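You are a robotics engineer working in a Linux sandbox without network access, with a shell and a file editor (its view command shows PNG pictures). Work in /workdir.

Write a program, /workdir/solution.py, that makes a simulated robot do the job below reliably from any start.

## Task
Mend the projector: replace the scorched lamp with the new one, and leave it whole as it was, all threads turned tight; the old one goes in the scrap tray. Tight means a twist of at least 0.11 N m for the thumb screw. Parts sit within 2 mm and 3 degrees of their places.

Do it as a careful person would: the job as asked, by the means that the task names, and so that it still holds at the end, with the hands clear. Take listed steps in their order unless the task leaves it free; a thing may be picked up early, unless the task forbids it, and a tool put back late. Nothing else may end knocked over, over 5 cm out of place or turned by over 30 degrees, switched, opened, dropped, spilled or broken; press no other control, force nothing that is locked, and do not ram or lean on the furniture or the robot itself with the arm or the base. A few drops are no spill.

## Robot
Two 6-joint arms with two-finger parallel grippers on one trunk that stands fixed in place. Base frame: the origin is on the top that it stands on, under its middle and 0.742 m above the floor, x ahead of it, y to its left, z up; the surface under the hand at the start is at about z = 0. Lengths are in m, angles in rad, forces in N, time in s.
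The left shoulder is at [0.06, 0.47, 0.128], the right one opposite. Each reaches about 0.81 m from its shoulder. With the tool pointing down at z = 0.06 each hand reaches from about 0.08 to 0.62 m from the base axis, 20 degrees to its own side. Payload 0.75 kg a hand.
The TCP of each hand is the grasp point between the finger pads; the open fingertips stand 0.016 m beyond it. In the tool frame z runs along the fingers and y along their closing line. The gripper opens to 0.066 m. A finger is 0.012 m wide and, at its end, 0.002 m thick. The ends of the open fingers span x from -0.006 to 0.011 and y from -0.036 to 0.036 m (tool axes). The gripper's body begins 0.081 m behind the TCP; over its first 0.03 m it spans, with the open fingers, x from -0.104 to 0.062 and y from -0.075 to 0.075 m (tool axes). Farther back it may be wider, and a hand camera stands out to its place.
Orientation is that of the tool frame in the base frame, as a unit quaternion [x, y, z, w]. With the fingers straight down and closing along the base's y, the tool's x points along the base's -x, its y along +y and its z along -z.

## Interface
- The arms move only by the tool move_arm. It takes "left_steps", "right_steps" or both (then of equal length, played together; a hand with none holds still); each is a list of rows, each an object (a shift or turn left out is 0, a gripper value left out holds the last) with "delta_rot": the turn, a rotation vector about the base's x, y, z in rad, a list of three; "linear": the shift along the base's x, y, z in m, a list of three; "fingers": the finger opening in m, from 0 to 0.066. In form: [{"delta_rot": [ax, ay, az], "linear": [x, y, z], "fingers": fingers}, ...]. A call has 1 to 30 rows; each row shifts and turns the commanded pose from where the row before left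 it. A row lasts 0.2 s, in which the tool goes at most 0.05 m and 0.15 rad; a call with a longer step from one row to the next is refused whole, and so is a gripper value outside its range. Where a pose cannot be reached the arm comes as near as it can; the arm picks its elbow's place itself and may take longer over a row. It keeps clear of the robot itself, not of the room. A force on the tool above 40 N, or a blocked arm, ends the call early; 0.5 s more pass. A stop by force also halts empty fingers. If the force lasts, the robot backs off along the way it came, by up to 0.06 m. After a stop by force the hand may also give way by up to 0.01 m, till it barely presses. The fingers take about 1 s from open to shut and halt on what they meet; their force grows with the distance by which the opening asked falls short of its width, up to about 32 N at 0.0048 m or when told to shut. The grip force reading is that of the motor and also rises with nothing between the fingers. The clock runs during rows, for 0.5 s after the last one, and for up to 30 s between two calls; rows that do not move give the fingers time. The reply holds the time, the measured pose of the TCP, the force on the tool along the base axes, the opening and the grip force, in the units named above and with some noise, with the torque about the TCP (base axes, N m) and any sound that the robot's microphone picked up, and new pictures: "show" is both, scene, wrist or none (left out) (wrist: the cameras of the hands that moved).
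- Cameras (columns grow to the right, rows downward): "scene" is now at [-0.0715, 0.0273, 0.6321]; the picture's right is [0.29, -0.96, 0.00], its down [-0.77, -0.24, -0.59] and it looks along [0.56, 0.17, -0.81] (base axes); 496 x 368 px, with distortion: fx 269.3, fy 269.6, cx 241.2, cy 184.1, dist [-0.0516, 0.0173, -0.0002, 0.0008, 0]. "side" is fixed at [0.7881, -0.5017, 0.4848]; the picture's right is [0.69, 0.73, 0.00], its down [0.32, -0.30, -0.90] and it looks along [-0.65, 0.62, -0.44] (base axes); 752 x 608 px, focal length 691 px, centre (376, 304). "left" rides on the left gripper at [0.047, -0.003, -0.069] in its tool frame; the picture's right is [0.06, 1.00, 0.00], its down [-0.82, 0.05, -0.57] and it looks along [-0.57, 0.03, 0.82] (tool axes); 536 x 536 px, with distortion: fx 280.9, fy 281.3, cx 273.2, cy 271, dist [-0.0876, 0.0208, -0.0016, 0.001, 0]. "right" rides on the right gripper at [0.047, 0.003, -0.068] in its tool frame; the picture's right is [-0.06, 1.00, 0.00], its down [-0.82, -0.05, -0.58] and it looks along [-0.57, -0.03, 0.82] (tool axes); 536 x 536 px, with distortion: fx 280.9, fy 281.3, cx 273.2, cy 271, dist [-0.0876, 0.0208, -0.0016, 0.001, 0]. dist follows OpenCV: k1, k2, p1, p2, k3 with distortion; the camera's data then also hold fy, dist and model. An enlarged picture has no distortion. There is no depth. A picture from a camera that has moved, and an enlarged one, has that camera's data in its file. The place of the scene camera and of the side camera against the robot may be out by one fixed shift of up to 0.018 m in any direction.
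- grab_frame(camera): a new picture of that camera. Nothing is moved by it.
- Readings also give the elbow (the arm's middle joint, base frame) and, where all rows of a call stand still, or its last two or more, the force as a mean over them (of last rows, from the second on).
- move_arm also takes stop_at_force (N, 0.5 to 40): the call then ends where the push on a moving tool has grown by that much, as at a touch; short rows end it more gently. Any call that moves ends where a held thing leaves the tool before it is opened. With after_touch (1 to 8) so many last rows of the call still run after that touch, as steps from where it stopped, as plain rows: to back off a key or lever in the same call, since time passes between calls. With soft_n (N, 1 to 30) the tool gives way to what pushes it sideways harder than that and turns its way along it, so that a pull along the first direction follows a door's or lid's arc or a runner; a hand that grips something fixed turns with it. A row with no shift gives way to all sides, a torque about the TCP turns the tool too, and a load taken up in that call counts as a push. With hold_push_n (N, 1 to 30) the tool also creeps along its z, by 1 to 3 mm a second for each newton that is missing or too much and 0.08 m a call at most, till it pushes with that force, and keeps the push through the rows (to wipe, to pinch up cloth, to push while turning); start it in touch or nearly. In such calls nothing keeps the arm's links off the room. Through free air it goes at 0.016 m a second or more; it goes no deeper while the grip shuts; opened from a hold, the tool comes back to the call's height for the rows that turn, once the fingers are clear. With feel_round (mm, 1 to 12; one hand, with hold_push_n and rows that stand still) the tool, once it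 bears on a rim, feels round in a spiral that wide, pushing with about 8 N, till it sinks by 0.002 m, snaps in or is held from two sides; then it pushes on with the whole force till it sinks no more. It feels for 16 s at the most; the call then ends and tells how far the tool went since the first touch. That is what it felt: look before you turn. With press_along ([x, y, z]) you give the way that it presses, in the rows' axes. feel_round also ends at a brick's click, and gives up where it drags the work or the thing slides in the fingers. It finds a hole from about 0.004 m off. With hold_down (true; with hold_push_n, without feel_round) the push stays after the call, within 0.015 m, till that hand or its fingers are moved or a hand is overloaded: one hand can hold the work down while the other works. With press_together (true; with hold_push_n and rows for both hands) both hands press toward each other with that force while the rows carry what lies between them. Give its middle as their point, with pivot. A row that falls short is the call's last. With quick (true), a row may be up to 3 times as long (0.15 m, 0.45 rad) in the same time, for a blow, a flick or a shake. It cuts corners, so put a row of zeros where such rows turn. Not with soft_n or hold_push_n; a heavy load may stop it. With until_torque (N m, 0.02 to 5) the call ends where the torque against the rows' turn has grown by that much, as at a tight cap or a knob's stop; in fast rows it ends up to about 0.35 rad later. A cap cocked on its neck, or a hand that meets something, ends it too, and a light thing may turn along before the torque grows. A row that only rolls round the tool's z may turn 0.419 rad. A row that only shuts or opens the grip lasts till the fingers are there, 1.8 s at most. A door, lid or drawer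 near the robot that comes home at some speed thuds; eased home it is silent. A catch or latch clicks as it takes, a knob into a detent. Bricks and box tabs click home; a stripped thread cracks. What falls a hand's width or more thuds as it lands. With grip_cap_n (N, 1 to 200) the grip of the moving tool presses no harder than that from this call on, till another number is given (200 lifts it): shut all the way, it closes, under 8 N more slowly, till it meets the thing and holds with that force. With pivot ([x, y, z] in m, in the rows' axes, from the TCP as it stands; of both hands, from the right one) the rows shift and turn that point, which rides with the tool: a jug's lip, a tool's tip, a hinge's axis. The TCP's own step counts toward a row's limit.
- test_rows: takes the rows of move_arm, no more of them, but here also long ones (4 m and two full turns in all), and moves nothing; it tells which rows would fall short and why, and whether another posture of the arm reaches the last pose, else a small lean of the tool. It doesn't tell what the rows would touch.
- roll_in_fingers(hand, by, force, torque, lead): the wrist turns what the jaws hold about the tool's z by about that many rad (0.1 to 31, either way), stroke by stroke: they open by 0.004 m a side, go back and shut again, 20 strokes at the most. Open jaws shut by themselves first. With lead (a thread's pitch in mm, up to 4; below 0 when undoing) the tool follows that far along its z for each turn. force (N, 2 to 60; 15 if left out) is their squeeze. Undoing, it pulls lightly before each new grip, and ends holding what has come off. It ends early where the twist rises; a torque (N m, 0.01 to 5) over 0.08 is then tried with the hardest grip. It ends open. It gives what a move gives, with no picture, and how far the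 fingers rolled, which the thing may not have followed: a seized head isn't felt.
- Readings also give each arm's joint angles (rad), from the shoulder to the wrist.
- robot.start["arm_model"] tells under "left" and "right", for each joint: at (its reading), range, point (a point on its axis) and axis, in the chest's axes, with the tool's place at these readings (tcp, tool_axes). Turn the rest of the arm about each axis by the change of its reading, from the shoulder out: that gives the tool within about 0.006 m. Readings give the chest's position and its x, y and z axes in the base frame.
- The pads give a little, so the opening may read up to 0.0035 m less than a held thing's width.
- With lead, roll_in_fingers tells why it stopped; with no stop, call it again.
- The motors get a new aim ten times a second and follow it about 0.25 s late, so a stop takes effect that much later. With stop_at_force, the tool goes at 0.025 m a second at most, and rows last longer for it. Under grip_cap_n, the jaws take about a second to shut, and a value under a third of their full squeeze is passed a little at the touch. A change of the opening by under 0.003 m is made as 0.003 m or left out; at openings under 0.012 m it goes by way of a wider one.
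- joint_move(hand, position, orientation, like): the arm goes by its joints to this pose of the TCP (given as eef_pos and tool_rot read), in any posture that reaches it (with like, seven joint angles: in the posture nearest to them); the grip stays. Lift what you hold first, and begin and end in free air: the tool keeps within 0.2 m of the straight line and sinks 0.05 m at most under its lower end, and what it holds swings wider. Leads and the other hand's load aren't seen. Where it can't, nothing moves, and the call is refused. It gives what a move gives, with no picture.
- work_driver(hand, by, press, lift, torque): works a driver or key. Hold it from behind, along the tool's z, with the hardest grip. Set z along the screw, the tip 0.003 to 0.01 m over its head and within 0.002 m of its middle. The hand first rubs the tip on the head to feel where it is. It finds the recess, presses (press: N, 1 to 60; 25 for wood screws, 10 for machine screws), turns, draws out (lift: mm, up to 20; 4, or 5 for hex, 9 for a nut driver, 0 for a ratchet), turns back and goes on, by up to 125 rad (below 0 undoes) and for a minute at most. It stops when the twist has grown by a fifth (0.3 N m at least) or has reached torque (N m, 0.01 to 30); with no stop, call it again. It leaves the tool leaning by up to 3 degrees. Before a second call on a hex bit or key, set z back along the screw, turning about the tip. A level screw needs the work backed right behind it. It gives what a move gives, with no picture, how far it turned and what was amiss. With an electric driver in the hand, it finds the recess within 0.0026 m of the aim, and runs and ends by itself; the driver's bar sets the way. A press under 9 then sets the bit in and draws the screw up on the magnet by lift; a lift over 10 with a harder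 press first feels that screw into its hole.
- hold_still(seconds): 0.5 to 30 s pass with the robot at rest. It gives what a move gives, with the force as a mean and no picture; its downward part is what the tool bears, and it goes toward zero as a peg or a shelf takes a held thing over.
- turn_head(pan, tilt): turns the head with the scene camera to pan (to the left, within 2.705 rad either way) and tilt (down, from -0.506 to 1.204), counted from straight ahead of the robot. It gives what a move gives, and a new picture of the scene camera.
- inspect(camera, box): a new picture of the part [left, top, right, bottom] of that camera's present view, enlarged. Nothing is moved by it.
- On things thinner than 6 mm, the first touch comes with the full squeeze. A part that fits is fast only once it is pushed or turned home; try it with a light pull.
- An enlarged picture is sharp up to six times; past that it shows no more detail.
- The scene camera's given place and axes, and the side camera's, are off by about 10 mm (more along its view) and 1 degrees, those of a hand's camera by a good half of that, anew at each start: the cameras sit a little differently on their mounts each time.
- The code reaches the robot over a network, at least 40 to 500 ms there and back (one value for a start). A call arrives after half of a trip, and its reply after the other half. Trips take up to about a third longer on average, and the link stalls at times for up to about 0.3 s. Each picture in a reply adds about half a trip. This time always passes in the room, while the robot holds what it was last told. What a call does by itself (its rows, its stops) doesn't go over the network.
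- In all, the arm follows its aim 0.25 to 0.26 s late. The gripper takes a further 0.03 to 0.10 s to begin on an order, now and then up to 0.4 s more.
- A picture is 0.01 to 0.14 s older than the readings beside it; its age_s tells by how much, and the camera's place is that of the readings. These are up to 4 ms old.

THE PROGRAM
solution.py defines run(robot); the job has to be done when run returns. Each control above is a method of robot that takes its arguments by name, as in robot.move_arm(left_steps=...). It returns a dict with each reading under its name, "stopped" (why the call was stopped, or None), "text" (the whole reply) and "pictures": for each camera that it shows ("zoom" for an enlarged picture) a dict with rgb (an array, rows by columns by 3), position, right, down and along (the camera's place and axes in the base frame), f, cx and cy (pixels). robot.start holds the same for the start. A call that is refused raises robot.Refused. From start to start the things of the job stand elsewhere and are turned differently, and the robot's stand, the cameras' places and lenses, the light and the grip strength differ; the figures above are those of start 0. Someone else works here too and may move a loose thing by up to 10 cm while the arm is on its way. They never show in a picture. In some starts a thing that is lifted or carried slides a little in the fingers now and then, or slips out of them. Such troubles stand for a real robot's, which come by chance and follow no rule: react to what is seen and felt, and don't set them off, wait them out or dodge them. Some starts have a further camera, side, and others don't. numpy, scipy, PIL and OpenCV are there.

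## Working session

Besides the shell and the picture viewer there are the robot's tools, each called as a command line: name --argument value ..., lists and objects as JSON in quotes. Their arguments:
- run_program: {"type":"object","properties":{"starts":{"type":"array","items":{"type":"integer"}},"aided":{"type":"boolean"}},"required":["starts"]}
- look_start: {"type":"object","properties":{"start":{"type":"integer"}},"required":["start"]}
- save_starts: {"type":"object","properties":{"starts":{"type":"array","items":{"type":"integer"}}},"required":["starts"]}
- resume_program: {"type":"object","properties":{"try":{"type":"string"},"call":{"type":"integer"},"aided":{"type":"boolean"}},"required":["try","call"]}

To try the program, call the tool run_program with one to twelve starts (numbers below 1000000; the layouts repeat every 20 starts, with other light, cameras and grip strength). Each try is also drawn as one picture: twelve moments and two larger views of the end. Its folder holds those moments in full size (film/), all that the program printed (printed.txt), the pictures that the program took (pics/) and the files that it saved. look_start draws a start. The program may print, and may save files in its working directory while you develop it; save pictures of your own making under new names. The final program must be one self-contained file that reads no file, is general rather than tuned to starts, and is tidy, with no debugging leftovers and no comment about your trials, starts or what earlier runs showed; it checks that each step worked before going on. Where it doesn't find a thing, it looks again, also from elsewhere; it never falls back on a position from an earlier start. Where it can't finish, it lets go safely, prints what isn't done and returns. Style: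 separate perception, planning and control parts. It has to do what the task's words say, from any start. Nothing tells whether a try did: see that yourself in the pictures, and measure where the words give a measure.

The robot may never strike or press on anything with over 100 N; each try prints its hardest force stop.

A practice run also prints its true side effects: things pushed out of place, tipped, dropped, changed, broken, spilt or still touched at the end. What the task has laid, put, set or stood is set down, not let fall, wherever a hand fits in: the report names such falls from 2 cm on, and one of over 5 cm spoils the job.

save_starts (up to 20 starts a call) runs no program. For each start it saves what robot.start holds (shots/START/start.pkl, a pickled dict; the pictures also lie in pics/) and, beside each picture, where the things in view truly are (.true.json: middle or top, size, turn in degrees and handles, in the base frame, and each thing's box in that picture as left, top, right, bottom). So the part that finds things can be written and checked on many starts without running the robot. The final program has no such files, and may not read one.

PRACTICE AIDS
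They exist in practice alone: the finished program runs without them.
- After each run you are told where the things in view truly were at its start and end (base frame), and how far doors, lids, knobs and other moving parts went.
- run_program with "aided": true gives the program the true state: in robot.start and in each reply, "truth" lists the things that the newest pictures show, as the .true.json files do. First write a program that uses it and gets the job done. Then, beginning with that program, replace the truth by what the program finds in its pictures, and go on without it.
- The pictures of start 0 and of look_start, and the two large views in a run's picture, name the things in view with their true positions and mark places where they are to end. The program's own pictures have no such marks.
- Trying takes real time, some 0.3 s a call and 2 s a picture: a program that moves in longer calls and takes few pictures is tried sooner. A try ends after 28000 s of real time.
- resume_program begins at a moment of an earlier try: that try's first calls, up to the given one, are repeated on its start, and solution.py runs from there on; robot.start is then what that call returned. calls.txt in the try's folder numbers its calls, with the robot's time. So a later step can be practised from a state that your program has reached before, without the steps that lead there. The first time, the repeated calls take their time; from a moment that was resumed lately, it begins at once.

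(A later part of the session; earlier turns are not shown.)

```bash
cd /workdir && sed -n 1,420p src/g_job.py
```

```text
# ----------------------------------------------------------------------------------------------
# The workplace: where things are, kept up to date by looking
# ----------------------------------------------------------------------------------------------

class Thing:
    """A rigid thing. Its pose is kept against its base: an arm, another thing, or None for the table."""

    def __init__(self, name, shape, points=None, blocks=None):
        self.name, self.shape, self.points = name, shape, points
        self.blocks = (blocks or shape).bare()
        self.base = self.local = None
        self.set_down = False                     # whether a hand has laid it where it is
        self.seen_by = self.seen_from = None      # the arm whose camera saw it last, and that arm's joints then

    @property
    def known(self):
        return self.local is not None and (not isinstance(self.base, Thing) or self.base.known)

    @property
    def pose(self):
        return self.local if self.base is None else self.base.pose @ self.local

    def put(self, where, base=None):
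        self.base, self.local = base, where if base is None else inv(base.pose) @ where
        self.seen_by = None

    def slack(self, arm):
        """How far it may seem to have shifted and turned since it was last seen, if nothing has moved it."""
        if self.base is arm:
            return np.repeat([0.002, 0.02], 3)
        if self.seen_by is not arm:
            return FLAT
        swing = min(np.linalg.norm(arm.joints - self.seen_from), 2.0)
        return np.repeat([0.001 + 0.012 * swing, 0.005 + 0.02 * swing], 3)


class Workplace:
    """The robot's parts and the job's things."""

    def __init__(self, robot):
        self.left, self.right = self.arms = Arm(robot, "left"), Arm(robot, "right")
        self.head = Head(robot)
        self.stand = stand([arm.kinematics.shoulder for arm in self.arms])
        self.projector = Thing("projector", PROJECTOR_CLOSE_UP, blocks=CASE_BLOCKS)
        self.tray = Thing("tray", TRAY, blocks=TRAY_WALLS)
        self.cover = Thing("cover", COVER, COVER_POINTS)
        self.new_lamp = Thing("new lamp", NEW_LAMP, LAMP_POINTS)
        self.old_lamp = Thing("old lamp", OLD_LAMP, LAMP_POINTS)
        self.screws = {side: Thing(f"{name} screw", SCREW) for side, name in ((1, "left"), (-1, "right"))}
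        for side, screw in self.screws.items():
            screw.base, screw.local = self.cover, hanging(side)
        self.cover.base, self.cover.local = self.projector, np.eye(4)
        self.old_lamp.base, self.old_lamp.local = self.projector, shift(z=LAMP_HOME)
        self.things = [self.projector, self.tray, self.cover, self.new_lamp, self.old_lamp, *self.screws.values()]

    def blocks(self, *left_out):
        """What may hide a thing from a camera."""
        return Shape(*[thing.blocks.placed(thing.pose) for thing in self.things if thing.known and thing not in left_out])

    def view_of(self, arm, picture, thing):
        """A hand's view of a thing; the rim of the hand's load is masked too, since it could pass for an edge."""
        lies_on = [self.projector] if thing is self.cover and thing.pose[2, 3] > TOP / 2 else []
        hiding = self.blocks(thing, *lies_on)
        if arm.load not in (None, thing, thing.base):
            hiding = Shape(hiding, arm.load.blocks.bare(0.002).placed(arm.load.pose))
        return arm.view(picture, hiding)

    def obstacles(self, arm, *left_out):
        """What an arm has to keep clear of."""
        carried = [thing for thing in self.things if arm.load is not None and arm.load in (thing, thing.base)]
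        around = surroundings(self.projector.pose) if self.projector.known else Shape()
        others = [other.links() for other in self.arms if other is not arm]
        return Shape(TABLE, self.stand, around, self.blocks(self.projector, *carried, *left_out), *others)

    def on_projector(self, thing):
        """A thing's pose in the projector's frame."""
        return inv(self.projector.pose) @ thing.pose

    def lies_at(self, thing, place, distance, angle):
        """Whether a thing is about at a pose in the projector's frame."""
        miss = gap(place, self.on_projector(thing))
        return np.linalg.norm(miss[:3]) < distance and np.linalg.norm(miss[3:]) < angle

    def rest(self, arm):
        """Take an empty hand out of the way."""
        goal = shift(0.33, arm.kinematics.shoulder[1], 0.25) @ turn(Y * np.pi)
        if arm.load is None and np.any(arm.miss(goal) > 0.1):
            arm.travel(goal, self.obstacles(arm))

    def detect(self, thing, view, closer):
        """Search a whole view for a thing; tells whether it is there."""
        if thing is self.projector:
            where = find_projector(view)
        elif thing is self.tray:
            where = find_tray(view)
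        elif thing is self.cover:
            where = find_cover(view, closer, self.projector.pose, thing.pose)
        else:
            where = find_lamp(view, closer, self.projector.pose, thing.shape)
        if where is not None:
            self.lay(thing, where)
        return where is not None

    def lay(self, thing, where):
        """Note that a loose thing lies at a pose."""
        on_top = thing is not self.projector and over_case(self.projector.pose, where[:3, 3]) and where[2, 3] > TOP / 2
        thing.put(where, self.projector if on_top else None)

    def survey(self, thing):
        """Find a thing with the head's camera."""
        for arm in self.arms:
            self.rest(arm)
        masked = [thing] + [other for other in self.things if thing in (other.base, getattr(other.base, "base", None))]
        robot = Shape(self.stand, *[arm.links() for arm in self.arms])
        if not any(self.detect(thing, view, self.head.zoom) for view in self.head.views(Shape(robot, self.blocks(*masked)))):
            raise Trouble(f"the {thing.name} is nowhere to be seen")

    def spot(self, arm, picture, thing, reach=0.015):
        """Fit a thing in a hand's picture near its known place; tells whether it is there."""
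        view = self.view_of(arm, picture, thing)
        fit = track(view, thing.shape, thing.pose, reach, thing.slack(arm))
        if thing.points is LAMP_POINTS and thing.base is None:
            fit = right_way_round(view, thing.shape, fit, 1.15)
        if not fit.good(0.45):
            return False
        if thing is self.projector:
            thing.put(arm.learn(fit.pose, levelled(thing.pose, TOP), (0.0015, 0.008, 0.008, 0.02)))
        elif thing.base is None:
            height = lamp_height(upward_axis(fit.pose)) if thing.points is LAMP_POINTS else 0.0
            thing.put(arm.learn(fit.pose, levelled(fit.pose, height), (0.003, 0.015, 0.015, 1.0)))
        else:
            thing.put(fit.pose, thing.base)
        thing.seen_by, thing.seen_from = arm, arm.joints
        return True

    def glance(self, arm, *things, reach=0.015):
        """Look at things with a hand's camera, and at the projector if one of them is on it.

        Gives the picture and the things that were not made out.
        """
        picture = arm.picture()
        if self.projector not in things and any(thing.base is self.projector for thing in things):
            self.spot(arm, picture, self.projector, reach)
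        return picture, [thing for thing in things if not self.spot(arm, picture, thing, reach)]

    def sight(self, arm, *things, reach=0.015):
        """Look at things that have to be near their known places."""
        picture, missing = self.glance(arm, *things, reach=reach)
        if missing:
            raise Trouble(f"the {missing[0].name} is not where it should be")
        return picture

    def visit(self, arm, thing):
        """Bring an empty hand over a thing and look at it; search for it if it is not at its last place."""
        for attempt in range(4):
            if not thing.known or attempt == 2:
                self.survey(thing)
            if thing.base is None:
                self.lay(thing, thing.pose)
            top = thing.pose[:3, 3] * [1, 1, 0] + Z * max(thing.pose[2, 3] + 0.02, 0.07 + 0.05 * (thing.base is not None))
            lookout = arm.planner.lookout(top, arm.opening, self.obstacles(arm))
            if lookout is None:
                raise Trouble(f"the {arm.name} hand cannot get over the {thing.name}")
            arm.travel(lookout, self.obstacles(arm))
            picture = arm.picture()
            arm.calibrate(picture)
            if thing.base is self.projector and not self.spot(arm, picture, self.projector, 0.04):
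                self.survey(self.projector)
            elif self.spot(arm, picture, thing, 0.04):
                return picture
            elif not self.detect(thing, arm.view(picture, self.blocks(thing, *self.screws.values())), lambda view, *_: view):
                self.survey(thing)
        raise Trouble(f"the {thing.name} cannot be made out")

    def spot_screw(self, arm, picture, side):
        """Fit a screw in its hole of the cover, however it rests there."""
        screw = self.screws[side]
        fit = search([self.view_of(arm, picture, screw)], SCREW, screw_rests(self.cover.pose, side),
                     [0.0015, 0.0015, 0.003, 0.05, 0.05, 0.001], 0, keep=5)
        if not fit.good(0.4, 8):
            raise Trouble(f"the {screw.name} is not in the cover")
        seen = inv(self.cover.pose) @ fit.pose
        screw.local = pose(upended(seen[:3, 2])[:3, :3].T, seen[:3, 3])
        return screw

    def screw_height(self, arm, side):
        """Look at a screw that stands in its insert; gives the height of its top over the projector's."""
        screw, picture = self.screws[side], self.sight(arm, self.projector)
        insert = self.projector.pose @ shift(0, side * SCREW_Y)
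        fit = search([self.view_of(arm, picture, screw)], SCREW, [insert @ shift(z=z) for z in (-0.002, 0.0005, 0.003)],
                     [0.0003, 0.0003, 0.004, 0.01, 0.01, 0.001], 0)
        if not fit.good(0.5, 12):
            raise Trouble(f"the {screw.name} does not stand in its insert")
        screw.put(fit.pose, self.cover)
        return (inv(insert) @ fit.pose)[2, 3] + SCREW_NECK


# ----------------------------------------------------------------------------------------------
# Control: picking things up and setting them down
# ----------------------------------------------------------------------------------------------

class Handling(Workplace):
    """The moves that all steps share."""

    def choose(self, arm):
        """Make room for an arm to work."""
        self.rest(self.right if arm is self.left else self.left)
        return arm

    def nearer_arm(self, thing):
        return self.choose(min(self.arms, key=lambda arm: np.linalg.norm(arm.kinematics.shoulder - thing.pose[:3, 3])))

    def come_to(self, arm, thing, grasp, look):
        """Bring the open fingers round a thing step by step, with a look before each step."""
        planned = thing.pose
        arm.open(grasp.opening)
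        arm.travel(planned @ grasp.pose @ shift(z=-0.045), self.obstacles(arm))
        for back, within in ((0.035, arm.ROUGH), (0.02, arm.ROUGH), (0.0, arm.FINE)):
            look()
            if np.linalg.norm(gap(planned, thing.pose) * [1, 1, 1, 0.07, 0.07, 0.07]) > 0.022:
                raise Trouble(f"the {thing.name} has been moved")
            arm.settle(thing.pose @ grasp.pose @ shift(z=-back), within)

    def pick(self, arm, thing, grasp):
        self.come_to(arm, thing, grasp, lambda: self.sight(arm, thing, reach=0.02))
        arm.close(grasp.width)
        thing.put(thing.pose, arm)
        arm.load, thing.set_down = thing, False

    def release(self, arm):
        """Let the load go where it rests, and draw the hand back."""
        thing = arm.load
        arm.ease()
        arm.open(min(0.066, arm.opening + 0.017))
        self.lay(thing, thing.pose)
        thing.set_down = True
        arm.move(arm.pose @ shift(z=-0.04))

    def carry(self, arm, place):
        """Bring the load to a pose."""
        arm.travel(place @ inv(arm.load.local), self.obstacles(arm))

    def set_down(self, arm, place):
        """Lower the load from just over a place till it rests there, and let go."""
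        arm.settle(shift(z=0.012) @ place @ inv(arm.load.local), arm.ROUGH)
        if not arm.touch_down(place @ inv(arm.load.local)):
            raise Trouble(f"the {arm.load.name} finds nothing to rest on")
        self.release(arm)

    def aim(self, arm, place, points, within, tries=6):
        """Steer the load by eye till some of its points are sideways as near to a place on the projector as asked.

        Gives the miss that is left.
        """
        load = arm.load
        for attempt in range(tries + 1):
            self.sight(arm, load, self.projector)
            off = apply(self.on_projector(load), points) - apply(place, points)
            miss = np.hypot(off[:, 0], off[:, 1]).max()
            if attempt == tries or (miss < within * (1 + 0.1 * attempt) and np.abs(off[:, 2]).max() < 0.003):
                return miss
            goal = self.projector.pose @ place @ inv(load.local)
            if attempt % 2:
                arm.move(shift(z=0.005) @ goal)
            arm.move(goal, 0.004)

    def tab_grasp(self, arm):
        grasp = bay_grasp(arm.planner, self.projector.pose, (0, 0, 0.013), 0.075, arm.side, 16)
        if grasp is None:
            raise Trouble(f"the {arm.name} hand does not reach the bay")
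        return grasp

    def lamp_planner(self, arm, lamp):
        return LampPlanner(arm.planner, self.obstacles(arm, lamp), self.tab_grasp(arm))


# ----------------------------------------------------------------------------------------------
# The job
# ----------------------------------------------------------------------------------------------

class Job(Handling):
    """The steps of the repair. Each one looks first, so that it can be begun again after a mishap."""

    PARKING = shift(CASE[0] * MM, CASE[3] * MM, LIP) @ turn(-Z * np.pi / 4) @ shift(0.037)
    TIGHT = 0.2        # the twist to reach, well over the 0.11 N m asked for, since its reading is rough

    def steps(self):
        return [("find the projector", self.find_projector),
                ("stand the new lamp up", self.stand_new_lamp),
                ("undo the left screw", lambda: self.undo_screw(1)),
                ("undo the right screw", lambda: self.undo_screw(-1)),
                ("take the cover off", self.open_bay),
                ("put the old lamp in the tray", self.scrap_old_lamp),
                ("put the new lamp in", self.fit_new_lamp),
                ("put the cover back", self.close_bay),
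                ("tighten the left screw", lambda: self.tighten_screw(1)),
                ("tighten the right screw", lambda: self.tighten_screw(-1)),
                ("take the hands clear", self.clear_hands)]

    def find_projector(self):
        self.survey(self.projector)
        from_afar = self.projector.pose
        self.visit(self.left, self.projector)
        error = gap(from_afar, self.projector.pose)[:3]
        if np.linalg.norm(error) < 0.045:
            self.head.error = pose(at=error)

    def clear_hands(self):
        for arm in self.arms:
            self.rest(arm)

    # The screws

    def screw_arm(self, side):
        """The arm nearer to a screw, with its hand open over it."""
        arm = self.nearer_arm(self.screws[side])
        arm.open(0.036)
        self.straighten_screw(arm, side, self.visit(arm, self.cover))
        arm.travel(self.over_screw(arm, side, 0.05), self.obstacles(arm))
        return arm

    def over_screw(self, arm, side, height):
        """The hand's pose upright over a screw's insert, turned as it is now."""
        return self.projector.pose @ shift(0, side * SCREW_Y, height) @ pose(levelled(self.on_projector(arm), 0)[:3, :3])

    def wind_back(self, arm, side, sense):
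        """Turn the open hand back for a stroke in that sense; gives the screw's height."""
        if not arm.roll(-sense * arm.room_to_roll(-sense), until_torque=0.15):
            raise Trouble("a finger catches beside the screw")
        return self.screw_height(arm, side)

    def grip_screw(self, arm, side, height, squeeze):
        if self.on_projector(arm)[2, 3] > height + 0.015:
            arm.settle(self.over_screw(arm, side, height + 0.022), arm.ROUGH)
            self.sight(arm, self.projector)
        arm.settle(self.over_screw(arm, side, height + 0.005), arm.FINE)
        arm.centre()
        arm.close(SCREW_HEAD, squeeze)

    def leave_screw(self, arm):
        arm.ease()
        arm.open(0.036)
        arm.move(arm.pose @ shift(z=-0.03))

    def undo_screw(self, side):
        """Turn a screw out till it rises no more; it stays in the cover."""
        arm = self.screw_arm(side)
        heights, squeeze = [], 20
        for _ in range(16):
            heights.append(self.wind_back(arm, side, -1))
            stalled = len(heights) > 2 and heights[-1] - heights[-3] < 0.6 * MM
            if stalled and heights[-1] > 0.024:
                return self.leave_screw(arm)
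            squeeze = 200 if stalled else squeeze
            self.grip_screw(arm, side, heights[-1], squeeze)
            arm.roll(-arm.room_to_roll(-1))
            arm.open(0.036)
        raise Trouble("the screw does not come loose")

    def tighten_screw(self, side):
        """Run a screw in till its head bears, then pull it tight in small turns."""
        arm = self.screw_arm(side)
        bears = False
        for _ in range(16):
            height = self.wind_back(arm, side, 1)
            low = height < SCREW_HOME + 0.0015
            self.grip_screw(arm, side, height, 200 if low else 15)
            if bears and low:
                twists = []
                for _ in range(30):
                    arm.roll(0.05)
                    twists.append(arm.twist)
                    if sum(twists[-2:]) / 2 > self.TIGHT:
                        arm.roll(-0.03)
                        return self.leave_screw(arm)
            elif not low:
                arm.push(-2 * Z)
            bears = not arm.roll(arm.room_to_roll(1), 0.15 if low else 0.41, until_torque=0.1)
            arm.centre()
            arm.open(0.036)
        raise Trouble("the screw does not get tight")

    def straighten_screw(self, arm, side, picture):
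        """Right a screw if it has tipped in its hole, by gripping it and swinging it up; gives a new picture."""
        cover, upright = self.cover, shift(z=0.004) @ hanging(side)
        for _ in range(4):
            screw = self.spot_screw(arm, picture, side)
            if angle_between(screw.local[:3, 2], Z) < 0.25:
                return picture
            grasps = [grasp for grasp in screw_grasps(screw.local) if arm.planner.fits(
                grasp.poses(screw.pose) + grasp.poses(cover.pose @ upright), grasp.opening, self.obstacles(arm, screw))]
            if not grasps:
                break
            self.come_to(arm, screw, grasps[0], lambda: self.spot_screw(arm, self.sight(arm, cover), side))
            arm.close(SCREW_HEAD, 15)
            arm.move(cover.pose @ upright @ inv(screw.pose) @ arm.pose, 0.003)
            self.leave_screw(arm)
            picture = self.visit(arm, cover)
        raise Trouble(f"the {self.screws[side].name} does not get upright")

    # The cover

    def pick_cover(self, arm):
        grasp = bay_grasp(arm.planner, self.projector.pose, (0, 0.011, 0.014), 0.03, arm.side, 8)
        if grasp is None:
            raise Trouble(f"the {arm.name} hand does not reach the cover")
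        self.pick(arm, self.cover, grasp)

    def lift_cover(self, arm):
        """Lift the held cover till its screws hang clear of the projector."""
        goal = shift(z=max(0.0, 0.022 - self.on_projector(self.cover)[2, 3])) @ arm.pose
        arm.move(goal, 0.005)
        if arm.miss(goal)[1] > 0.012:
            raise Trouble("the cover does not come off")
        for side, screw in self.screws.items():
            screw.local = hanging(side)

    def park_cover(self, arm):
```

```bash
cd /workdir && sed -n 420,900p src/g_job.py
```

```text
    def park_cover(self, arm):
        """Lay the held cover across the projector's corner, where its screws hang free and so stay upright."""
        self.lift_cover(arm)
        self.carry(arm, shift(z=0.02) @ self.projector.pose @ self.PARKING)
        self.glance(arm, self.cover, self.projector)
        self.set_down(arm, self.projector.pose @ self.PARKING)

    def open_bay(self):
        """See to it that the cover is parked; gives the last picture of it."""
        arm = self.choose(self.left)
        for _ in range(3):
            picture = self.visit(arm, self.cover)
            if self.lies_at(self.cover, self.PARKING, 0.008, 0.15):
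                return picture
            self.pick_cover(arm)
            self.park_cover(arm)
        raise Trouble("the cover does not stay where it is put")

    def screws_sink(self, arm):
        """Lower the held cover's screws toward the threads; tells whether they go in, rather than rise in the cover."""
        for _ in range(4):
            arm.move(self.projector.pose @ shift(z=SCREW_HANG - 0.005) @ inv(self.cover.local), 0.002)
            depth = SCREW_HANG - self.on_projector(self.cover)[2, 3]
            if depth > 0.004:
                break
        picture = self.sight(arm, self.cover)
        tops = [apply(self.spot_screw(arm, picture, side).local, SCREW_NECK * Z) for side in self.screws]
        for side, screw in self.screws.items():
            screw.local = hanging(side)
        highest = SCREW_HOME + max(0.0015, depth - 0.004)
        return all(top[2] < highest and np.hypot(top[0], abs(top[1]) - SCREW_Y) < 0.005 for top in tops)

    def close_bay(self):
        """Thread the cover's hanging screws into their inserts, trying gently first, and seat it."""
        arm, cover = self.choose(self.left), self.cover
        picture = self.visit(arm, cover)
        if self.lies_at(cover, np.eye(4), 0.003, 0.04):
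            return
        if not self.lies_at(cover, self.PARKING, 0.008, 0.15):
            picture = self.open_bay()
        for side in self.screws:
            picture = self.straighten_screw(arm, side, picture)
        self.pick_cover(arm)
        self.lift_cover(arm)
        self.carry(arm, shift(z=0.022) @ self.projector.pose)
        for _ in range(6):
            if self.aim(arm, shift(z=SCREW_HANG + 0.003), SCREW_TIPS, 0.0009) < 0.0018:
                if self.screws_sink(arm):
                    break
            arm.move(shift(z=0.01) @ arm.pose, 0.003)
        else:
            raise Trouble("the screws do not find their inserts")
        arm.move(self.projector.pose @ shift(z=-0.003) @ inv(cover.local), 0.002, touching=True)
        self.release(arm)
        self.visit(arm, cover)
        if not self.lies_at(cover, np.eye(4), 0.003, 0.04):
            raise Trouble("the cover does not sit in its place")

    # The lamps

    def in_bay(self, lamp):
        return self.lies_at(lamp, shift(z=LAMP_HOME + 0.025), 0.035, 0.1) and np.hypot(*self.on_projector(lamp)[:2, 3]) < 0.006

    def scrap_old_lamp(self):
        arm, lamp = self.choose(self.right), self.old_lamp
        self.survey(self.tray)
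        self.visit(arm, lamp)
        if self.in_bay(lamp):
            self.pick(arm, lamp, self.tab_grasp(arm))
            seated = arm.pose
            for force in range(4, 40, 4):
                arm.push(force * Z)
                if arm.pose[2, 3] > seated[2, 3] + 0.003:
                    break
            arm.move(shift(z=0.067 - self.on_projector(lamp)[2, 3]) @ arm.pose, 0.005)
        else:
            grasps = self.lamp_planner(arm, lamp).picks(lamp.pose)
            if self.in_tray(lamp) and (lamp.set_down or not grasps):
                return
            if not grasps:
                raise Trouble("the old lamp cannot be gripped where it lies")
            self.pick(arm, lamp, grasps[0])
        self.lay_in_tray(arm)
        self.sight(arm, lamp)
        if not self.in_tray(lamp):
            raise Trouble("the old lamp is not in the tray")

    def in_tray(self, lamp):
        return np.all(np.abs(apply(inv(self.tray.pose) @ lamp.pose, LAMP_BOX.mean(0))) < [0.05, 0.065, 0.06])

    def lay_in_tray(self, arm):
        lamp = self.old_lamp
        for _ in range(3):
            spot = self.tray.pose[:3, 3] + TRAY_FLOOR * Z
            place = self.lamp_planner(arm, lamp).put_away(lamp.pose, lamp.local, arm.opening + 0.017, [spot])
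            if place is None:
                raise Trouble("the hand has no room in the tray")
            self.carry(arm, shift(z=0.045) @ place)
            _, missing = self.glance(arm, lamp, self.tray, reach=0.03)
            if self.tray in missing:
                self.survey(self.tray)
            offset = self.tray.pose[:3, 3] + TRAY_FLOOR * Z - spot
            if self.tray not in missing and np.linalg.norm(offset) < 0.04:
                return self.set_down(arm, pose(at=offset) @ place)
        raise Trouble("the tray cannot be made out")

    def lay_on_table(self, arm):
        lamp = arm.load
        planner = self.lamp_planner(arm, lamp)
        place = planner.put_away(lamp.pose, lamp.local, arm.opening + 0.017, planner.spots)
        if place is None:
            raise Trouble(f"there is no room for the {lamp.name}")
        self.carry(arm, shift(z=0.02) @ place)
        self.glance(arm, lamp)
        self.set_down(arm, place)

    def stand_new_lamp(self):
        """Get the new lamp upright, turned so that its tab can be taken for the bay."""
        arm, lamp = self.choose(self.left), self.new_lamp
        for _ in range(5):
            self.visit(arm, lamp)
            planner = self.lamp_planner(arm, lamp)
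            if self.in_bay(lamp) or planner.ready(lamp.pose):
                return
            move = planner.next_move(lamp.pose)
            if move is None:
                raise Trouble("the new lamp cannot be gripped where it lies")
            grasp, place = move
            self.pick(arm, lamp, grasp)
            self.carry(arm, shift(z=0.02) @ place)
            self.glance(arm, lamp)
            self.set_down(arm, place)
        raise Trouble("the new lamp does not stand")

    def enter_bay(self, arm):
        """Lower the held lamp's foot into the bay."""
        lamp, height = arm.load, lamp_height(Z)
        self.carry(arm, self.projector.pose @ shift(z=height + 0.016))
        for _ in range(4):
            self.aim(arm, shift(z=height + 0.005), LAMP_POINTS[LAMP_POINTS[:, 2] == -height], 0.001)
            goal = self.projector.pose @ shift(z=height - 0.01) @ inv(lamp.local)
            arm.move(goal, 0.004)
            if arm.miss(goal)[1] < 0.005:
                return
            arm.move(shift(z=0.012) @ arm.pose)
        raise Trouble("the new lamp catches at the bay's rim")

    def fit_new_lamp(self):
        arm, lamp = self.choose(self.left), self.new_lamp
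        self.stand_new_lamp()
        self.pick(arm, lamp, self.tab_grasp(arm))
        if not self.in_bay(lamp):
            self.enter_bay(arm)
        for height in (0.015, LAMP_HOME + 0.005):
            if self.on_projector(lamp)[2, 3] > height:
                self.glance(arm, lamp, self.projector)
                goal = self.projector.pose @ shift(z=height) @ inv(lamp.local)
                arm.move(goal, 0.004)
                if arm.miss(goal)[1] > 0.005:
                    raise Trouble("the new lamp catches in the bay")
        arm.heard = ""
        for force in range(4, 40, 4):
            if not arm.push(-force * Z) or "snap" in arm.heard:
                break
        snapped = "snap" in arm.heard
        self.release(arm)
        self.sight(arm, lamp)
        if not self.lies_at(lamp, shift(z=LAMP_HOME), 0.004 if snapped else 0.0015, 0.06):
            raise Trouble("the new lamp has not gone home")

    # Mishaps

    def recover(self):
        """Put down what the hands hold, open them and lift them."""
        for arm in self.arms:
            arm.ease()
            if arm.load is self.cover:
                self.park_cover(arm)
            elif arm.load is self.old_lamp:
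                self.lay_in_tray(arm)
            elif arm.load is self.new_lamp:
                self.lay_on_table(arm)
            elif arm.pose[2, 3] < 0.2:
                arm.open(min(0.066, max(arm.opening + 0.008, 0.028)))
                arm.move(arm.pose @ shift(z=-0.035))

    def let_go(self):
        """Lower any load till it rests, and take the hands clear."""
        for arm in self.arms:
            if arm.load is not None:
                if not arm.touch_down(arm.pose, arm.pose[2, 3]):
                    raise Trouble(f"the {arm.load.name} finds nothing to rest on")
                self.release(arm)
        self.clear_hands()


def attempt(job, refused, name, step, tries=5):
    """Do a step, recovering and beginning it again after mishaps; tells whether it got done."""
    for k in range(tries):
        try:
            if k:
                job.recover()
            step()
            return True
        except (Trouble, refused) as trouble:
            print(f"{name}: {trouble}")
    return False


def run(robot):
    job = Job(robot)
    steps = job.steps()
    for k, (name, step) in enumerate(steps):
        if not attempt(job, robot.Refused, name, step):
            if not attempt(job, robot.Refused, "put things down", job.recover, 1) or not attempt(job, robot.Refused, "clear", job.clear_hands, 1):
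                attempt(job, robot.Refused, "let go", job.let_go, 1)
            print("Not done:", "; ".join(name for name, _ in steps[k:]))
            return
    print("The projector is mended.")
```

```bash
cd /workdir && cat src/a_head.py src/b_fit.py
```

```text
"""Replace a projector's scorched lamp with two soft arms, guided by the hand cameras."""
from itertools import chain, islice

import cv2
import numpy as np
from scipy import ndimage
from scipy.optimize import least_squares
from scipy.spatial import ConvexHull
from scipy.spatial.transform import Rotation

MM = 0.001
X, Y, Z = np.eye(3)


# ----------------------------------------------------------------------------------------------
# Geometry: a pose is a 4 x 4 matrix
# ----------------------------------------------------------------------------------------------

def unit(v):
    return np.asarray(v, float) / np.linalg.norm(v)


def pose(rot=None, at=(0, 0, 0)):
    out = np.eye(4)
    if rot is not None:
        out[:3, :3] = rot
    out[:3, 3] = at
    return out


def shift(x=0.0, y=0.0, z=0.0):
    return pose(at=(x, y, z))


def turn(rotvec):
    return pose(cv2.Rodrigues(np.asarray(rotvec, float))[0])


def inv(p):
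    return pose(p[:3, :3].T, -p[:3, :3].T @ p[:3, 3])


def apply(p, points):
    return np.asarray(points, float) @ p[:3, :3].T + p[:3, 3]


def rotvec(rot):
    return Rotation.from_matrix(rot[:3, :3]).as_rotvec()


def gap(a, b):
    """Shift and turn, along the outer axes, that take pose a to pose b."""
    return np.r_[b[:3, 3] - a[:3, 3], rotvec(b[:3, :3] @ a[:3, :3].T)]


def moved(p, step):
    """Pose p shifted, and turned about its own origin, by a step along the outer axes."""
    return pose(turn(step[3:])[:3, :3] @ p[:3, :3], p[:3, 3] + step[:3])


def wrap(angle):
    return (angle + np.pi) % (2 * np.pi) - np.pi


def heading(v):
    return np.arctan2(v[1], v[0])


def angle_between(a, b):
    return np.arccos(np.clip(unit(a) @ unit(b), -1, 1))


def upended(up):
    """The least turn that makes the direction up point upward."""
    axis = np.cross(up, Z)
    return turn(axis / max(np.linalg.norm(axis), 1e-9) * angle_between(up, Z))


# ----------------------------------------------------------------------------------------------
# Perception: fitting the edges of a known shape to pictures
# ----------------------------------------------------------------------------------------------

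# Channels of a picture. STARK is the brightness, damped so that only strong edges count.
LIGHT, STARK, BLUE, GREEN, YELLOW, RED, WARM = CHANNELS = range(7)


class Picture:
    """One camera picture with its lens, its reported pose and colour channels to find edges in."""

    def __init__(self, data):
        self.rgb = np.asarray(data["rgb"], np.float32)
        self.height, self.width = self.rgb.shape[:2]
        self.focal = np.array([data["f"], data.get("fy", data["f"])], float)
        self.centre = np.array([data["cx"], data["cy"]], float) - 0.5
        self.dist = np.array(data.get("dist", np.zeros(5)), float)
        axes = np.column_stack([data["right"], data["down"], data["along"]])
        self.reported = pose(Rotation.from_matrix(axes).as_matrix(), data["position"])
        r, g, b = np.moveaxis(self.rgb, 2, 0)
        self.channels = [(r + g + b) / 3, (r + g + b) / 18, b.copy(), 2 * (g - (r + b) / 2) - np.abs(r - b) / 2,
                         np.minimum(r, g) - b, r - np.maximum(g, b), 2 * r - b]
        self._cache = {}

    def project(self, points):
        """Pixels of points given in the camera's frame."""
        depth = np.maximum(points[..., 2], 1e-4)
        x, y = np.clip(points[..., 0] / depth, -3, 3), np.clip(points[..., 1] / depth, -3, 3)
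        k1, k2, p1, p2, k3 = self.dist
        r2 = x * x + y * y
        gain = 1 + r2 * (k1 + r2 * (k2 + r2 * k3))
        return self.centre + self.focal * np.stack(
            [x * gain + 2 * p1 * x * y + p2 * (r2 + 2 * x * x),
             y * gain + 2 * p2 * x * y + p1 * (r2 + 2 * y * y)], -1)

    def rays(self, pixels):
        """Directions of pixels in the camera's frame."""
        pixels = np.atleast_2d(np.asarray(pixels, float))
        rays = np.c_[(pixels - self.centre) / self.focal, np.ones(len(pixels))]
        for _ in range(8):
            rays[:, :2] += (pixels - self.project(rays)) / self.focal
        return rays

    def inside(self, pixels, margin=2):
        return np.all((pixels > margin) & (pixels < [self.width - 1 - margin, self.height - 1 - margin]), -1)

    def smooth(self, channel, blur):
        if (channel, blur) not in self._cache:
            self._cache[channel, blur] = cv2.GaussianBlur(self.channels[channel], (0, 0), blur)
        return self._cache[channel, blur]

    def sample(self, channel, pixels, blur=0.6):
        pixels = np.asarray(pixels, np.float32).reshape(-1, *np.shape(pixels)[-2:])
        return cv2.remap(self.smooth(channel, blur), pixels[..., 0].copy(), pixels[..., 1].copy(),
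                         cv2.INTER_LINEAR, borderMode=cv2.BORDER_REPLICATE)

    def slopes(self, blur):
        """For each channel the direction in which it rises; the length saturates at 1 on clear edges."""
        if ("slopes", blur) not in self._cache:
            floor = (self.smooth(LIGHT, 2 * blur) + 25) * 0.05 / blur
            out = []
            for channel in CHANNELS:
                dy, dx = np.gradient(self.smooth(channel, blur))
                out.append(np.dstack([dx, dy]) / np.sqrt(dx * dx + dy * dy + floor * floor)[..., None])
            self._cache["slopes", blur] = np.pad(np.array(out), [(0, 0), (1, 1), (1, 1), (0, 0)])
        return self._cache["slopes", blur]


class Shape:
    """Edge points of a rigid thing, and convex blocks that hide what lies behind them.

    Each edge point holds its place, its tangent, the side on which its colour channel is higher and
    the normals of the two faces that meet there; it shows when just one of these faces the camera.
    Shapes are drawn in millimetres and kept in metres.
    """

    def __init__(self, *parts):
        self.edges = np.concatenate([np.zeros((0, 5, 3))] + [p.edges for p in parts])
        self.channel = np.concatenate([np.zeros(0, int)] + [p.channel for p in parts])
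        self.blocks = [block for p in parts for block in p.blocks]

    def placed(self, where):
        out = Shape(self)
        out.edges = self.edges @ where[:3, :3].T
        out.edges[:, 0] += where[:3, 3]
        out.blocks = [block @ inv(where) for block in self.blocks]
        return out

    def bare(self, margin=0.0):
        """The blocks alone, grown by a margin, for a thing that only stands in the way."""
        out = Shape()
        out.blocks = [block - [0, 0, 0, margin] for block in self.blocks]
        return out

    def showing(self, eye):
        """Which edge points are seen from the point eye."""
        view = eye - self.edges[:, 0]
        view /= np.linalg.norm(view, axis=1, keepdims=True)
        facing = np.einsum("nkj,nj->nk", self.edges[:, 3:], view)
        seen = (facing[:, 0] > 1e-6) != (facing[:, 1] > 1e-6)
        seen[seen] = ~self.hides(self.edges[seen, 0], eye)
        return seen

    def hides(self, points, eye):
        """Which points lie behind a block, seen from the point eye."""
        hidden = np.zeros(len(points), bool)
        for block in self.blocks:
            at_point = points @ block[:, :3].T + block[:, 3] + 0.05 * MM
            at_eye = block[:, :3] @ eye + block[:, 3] + 0.05 * MM
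            with np.errstate(divide="ignore", invalid="ignore"):
                crossing = at_point / (at_point - at_eye)
            enters = np.where(at_point > 0, np.where(at_eye > 0, np.inf, crossing), 0).max(1)
            leaves = np.where((at_point <= 0) & (at_eye > 0), crossing, 1).min(1)
            hidden |= enters < leaves
        return hidden


def line(a, b, side, channel, faces=(Z, (0, 0, 0)), step=2.0, trim=0.0):
    """An edge from a to b whose channel is higher toward side."""
    a, b = np.asarray(a, float), np.asarray(b, float)
    length = np.linalg.norm(b - a)
    count = max(1, int((length - 2 * trim) / step + 0.37))
    out = Shape()
    out.edges = np.tile([a, unit(b - a), unit(side), faces[0], faces[1]], (count, 1, 1))
    out.edges[:, 0] = MM * (a + np.outer(trim + (np.arange(count) + 0.5) / count * (length - 2 * trim), unit(b - a)))
    out.channel = np.full(count, channel)
    return out


def patch(corners, channel, higher_inside, step=2.0, trim=0.0):
    """The border of a flat printed patch; the corners run anticlockwise, seen from outside."""
    corners = np.asarray(corners, float)
    normal = unit(np.cross(corners[1] - corners[0], corners[2] - corners[1]))
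    sign = 1 if higher_inside else -1
    return Shape(*[line(a, b, sign * np.cross(normal, b - a), channel, (normal, np.zeros(3)), step, trim)
                   for a, b in zip(corners, np.roll(corners, -1, 0))])


def block(corners):
    out = Shape()
    out.blocks = [np.unique(ConvexHull(MM * np.asarray(corners, float)).equations.round(7), axis=0)]
    return out


def solid(rings, channel, higher_inside, step=2.0, skip_foot=False):
    """The outline of a convex body stacked from level, anticlockwise rings of corners."""
    rings = np.asarray(rings, float)
    ahead = np.roll(rings, -1, 1)
    walls = np.cross(ahead[:-1] - rings[:-1], rings[1:] - rings[:-1])
    walls /= np.linalg.norm(walls, axis=2, keepdims=True)
    count = rings.shape[1]
    layers = np.concatenate([np.tile(-Z, (1, count, 1)), walls, np.tile(Z, (1, count, 1))])
    sign = -1 if higher_inside else 1
    parts = [block(rings.reshape(-1, 3))]
    for k in range(len(rings)):
        for i in range(count):
            if k or not skip_foot:
                faces = layers[k, i], layers[k + 1, i]
                parts.append(line(rings[k, i], ahead[k, i], sign * sum(faces), channel, faces, step))
            if k + 1 < len(rings):
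                faces = walls[k, i - 1], walls[k, i]
                parts.append(line(rings[k, i], rings[k + 1, i], sign * sum(faces), channel, faces, step))
    return Shape(*parts)


def rectangle(x0, x1, y0, y1, z, radius=0.0, cuts=4):
    """Anticlockwise corners of a level rectangle, rounded if a radius is given."""
    corners = []
    for k, (x, y) in enumerate([(x1 - radius, y1 - radius), (x0 + radius, y1 - radius),
                                (x0 + radius, y0 + radius), (x1 - radius, y0 + radius)]):
        for a in (k + np.linspace(0, 1, cuts + 1 if radius else 1)) * np.pi / 2:
            corners.append((x + radius * np.cos(a), y + radius * np.sin(a), z))
    return np.array(corners)


def circle(x, y, z, radius, cuts=24):
    a = (np.arange(cuts) + 0.5) * 2 * np.pi / cuts
    return np.c_[x + radius * np.cos(a), y + radius * np.sin(a), np.full(cuts, z)]


class View:
    """A picture, the pose of its camera in some frame, and what stands in the way in that frame."""

    def __init__(self, picture, camera, obstacles=None):
        self.picture, self.camera = picture, camera
        self.obstacles = obstacles or Shape()

    def pixels(self, points):
        return self.picture.project(apply(inv(self.camera), points))

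    def on_level(self, pixels, height):
        """Where the rays of pixels meet a level plane."""
        rays = self.picture.rays(pixels) @ self.camera[:3, :3].T
        return self.camera[:3, 3] + rays * ((height - self.camera[2, 3]) / rays[:, 2:])

    def outline(self, shape, where):
        """Indices, pixels and picture normals (toward the higher side) of the edge points in sight."""
        eye = self.camera[:3, 3]
        index = np.flatnonzero(shape.showing(apply(inv(where), eye)))
        to_camera = inv(self.camera) @ where
        points = apply(to_camera, shape.edges[index, 0])
        tangent, side = np.moveaxis(shape.edges[index, 1:3] @ to_camera[:3, :3].T, 1, 0)
        pixels = self.picture.project(points)
        along = self.picture.project(points + 1e-4 * tangent) - pixels
        normals = along[:, ::-1] * [1, -1] / (np.linalg.norm(along, axis=1, keepdims=True) + 1e-12)
        normals *= np.sign(np.sum(normals * (self.picture.project(points + 1e-4 * side) - pixels), 1))[:, None]
        broadside = np.linalg.norm(np.cross(points, tangent), axis=1) / np.linalg.norm(points, axis=1)
        thinned = index * 0.618 % 1 < 1.3 * broadside      # foreshortened edges would count for too much
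        keep = thinned & (points[:, 2] > 0.01) & self.picture.inside(pixels)
        keep[keep] = ~self.obstacles.hides(apply(where, shape.edges[index[keep], 0]), eye)
        return index[keep], pixels[keep], normals[keep]

    def offsets(self, channels, pixels, normals, reach):
        """How far along each normal the clearest rising edge lies, and a weight for its clearness."""
        steps = np.arange(-reach - 1, reach + 1.01, 0.5)
        along = normals[:, None, ::-1] * [1, -1]
        profile = np.zeros((len(pixels), len(steps)))
        for channel in np.unique(channels):
            pick = channels == channel
            across = pixels[pick, None] + normals[pick, None] * steps[:, None]
            profile[pick] = sum(self.picture.sample(channel, across + k * along[pick]) for k in (-1, 0, 1)) / 3
        rise = profile[:, 2:] - profile[:, :-2]
        steps = steps[1:-1]
        peaks = np.where((rise[:, 1:-1] >= rise[:, :-2]) & (rise[:, 1:-1] > rise[:, 2:]), rise[:, 1:-1], 0)
        best = 1 + np.argmax(peaks * (1 - 0.6 * (steps[1:-1] / reach) ** 2), 1)
        rows = np.arange(len(pixels))
        before, top, after = rise[rows, best - 1], rise[rows, best], rise[rows, best + 1]
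        fine = np.clip(0.5 * (after - before) / np.maximum(2 * top - before - after, 1e-6), -0.5, 0.5)
        contrast = peaks[rows, best - 1] / (self.picture.sample(LIGHT, pixels, 2.0)[0] + 25)
        return steps[best] + 0.5 * fine, np.clip((contrast - 0.025) / 0.04, 0, 1)

    def best_shift(self, shape, where, reach, blur=1.5):
        """Score and size of the picture shift within reach that best lays the outline on edges."""
        index, pixels, normals = self.outline(shape, where)
        if len(index) < 10:
            return -1.0, np.zeros(2)
        thin = slice(None, None, max(1, len(index) // 200))
        channels, pixels, normals = shape.channel[index[thin]], pixels[thin], normals[thin]
        steps = np.arange(-int(reach / blur), int(reach / blur) + 1) * blur
        u = np.clip(np.rint(pixels[:, :1] + steps).astype(int) + 1, 0, self.picture.width + 1)
        v = np.clip(np.rint(pixels[:, 1:] + steps).astype(int) + 1, 0, self.picture.height + 1)
        slopes = self.picture.slopes(blur)[channels[:, None, None], v[:, :, None], u[:, None, :]]
        scores = np.mean(np.maximum(np.einsum("nvuk,nk->nvu", slopes, normals.astype(np.float32)), 0) ** 3, 0)
        row, column = np.unravel_index(np.argmax(scores), scores.shape)
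        return scores[row, column], np.array([steps[column], steps[row]])


class Fit:
    """A fitted pose, with the share and count of edge points that agree with it.

    firmness is that share again, among the points that pin the pose down in its least confirmed direction.
    """

    def __init__(self, where, share=0.0, count=0.0, firmness=0.0):
        self.pose, self.share, self.count, self.firmness = where, share, count, firmness
        self.merit = share * np.sqrt(count)

    def good(self, share=0.6, count=35):
        return self.share >= share and self.count >= count


def nudged(where, step):
    """A pose shifted and turned along its own axes."""
    return where @ pose(turn(step[3:])[:3, :3], step[:3])


def refine(views, shape, start, slack, reaches=(8, 5, 3, 2, 2), prior=None):
    """Pose of a shape near start that lays its edges on the pictures' edges.

    slack holds how far the pose may be expected to shift and turn from prior along its own axes.
    """
    where, prior = start, start if prior is None else prior
    stiffness = np.diag(1 / np.asarray(slack, float) ** 2)
    for reach in reaches:
        rows, misses, weights = [], [], []
        for view in views:
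            index, pixels, normals = view.outline(shape, where)
            if len(index) == 0:
                continue
            miss, weight = view.offsets(shape.channel[index], pixels, normals, reach)
            points = shape.edges[index, 0]
            pull = np.stack([np.sum((view.pixels(apply(where, points + 1e-5 * axis)) - pixels) * normals, 1) / 1e-5
                             for axis in np.eye(3)], 1)
            rows.append(np.c_[pull, np.cross(points, pull)])
            misses.append(miss)
            weights.append(weight)
        if not rows:
            return Fit(start)
        rows, misses, weights = np.concatenate(rows), np.concatenate(misses), np.concatenate(weights)
        drift = inv(prior) @ where
        drift = np.r_[drift[:3, 3], rotvec(drift)]
        step = np.zeros(6)
        for width in np.geomspace(1.5 * reach, max(0.5 * reach, 1.0), 6):
            trust = weights * np.maximum(1 - ((misses - rows @ step) / width) ** 2, 0) ** 2
            normal = rows.T @ (rows * trust[:, None]) + stiffness
            step = np.linalg.solve(normal, rows.T @ (trust * misses) - stiffness @ drift)
        where = nudged(where, step)
    agree = weights * (np.abs(misses - rows @ step) < 0.8)
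    confirmed = np.linalg.solve(rows.T @ rows + stiffness, rows.T @ (rows * agree[:, None]) + stiffness)
    return Fit(where, agree.mean(), agree.sum(), np.linalg.eigvals(confirmed).real.min())


def swung(view, where, shift_px):
    """A pose swung about the camera so that its picture moves by about shift_px."""
    tilt = shift_px / view.picture.focal
    return view.camera @ turn([-tilt[1], tilt[0], 0]) @ inv(view.camera) @ where


def slid(view, where, shift_px):
    """A pose slid level so that its picture moves by shift_px."""
    start = view.pixels(where[:3, 3])
    return pose(where[:3, :3], view.on_level(start + shift_px, where[2, 3])[0])


def search(views, shape, guesses, slack, reach, move=swung, keep=3, blur=1.5, prior=None):
    """The best fit from several guessed poses, each first shifted by up to reach pixels."""
    scored = []
    for guess in guesses:
        score, shift_px = views[0].best_shift(shape, guess, reach, blur)
        scored.append((score, move(views[0], guess, shift_px)))
    scored.sort(key=lambda item: -item[0])
    fits = [refine(views, shape, start, slack, prior=prior) for _, start in scored[:keep]]
    return max(fits, key=lambda fit: fit.merit)
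```

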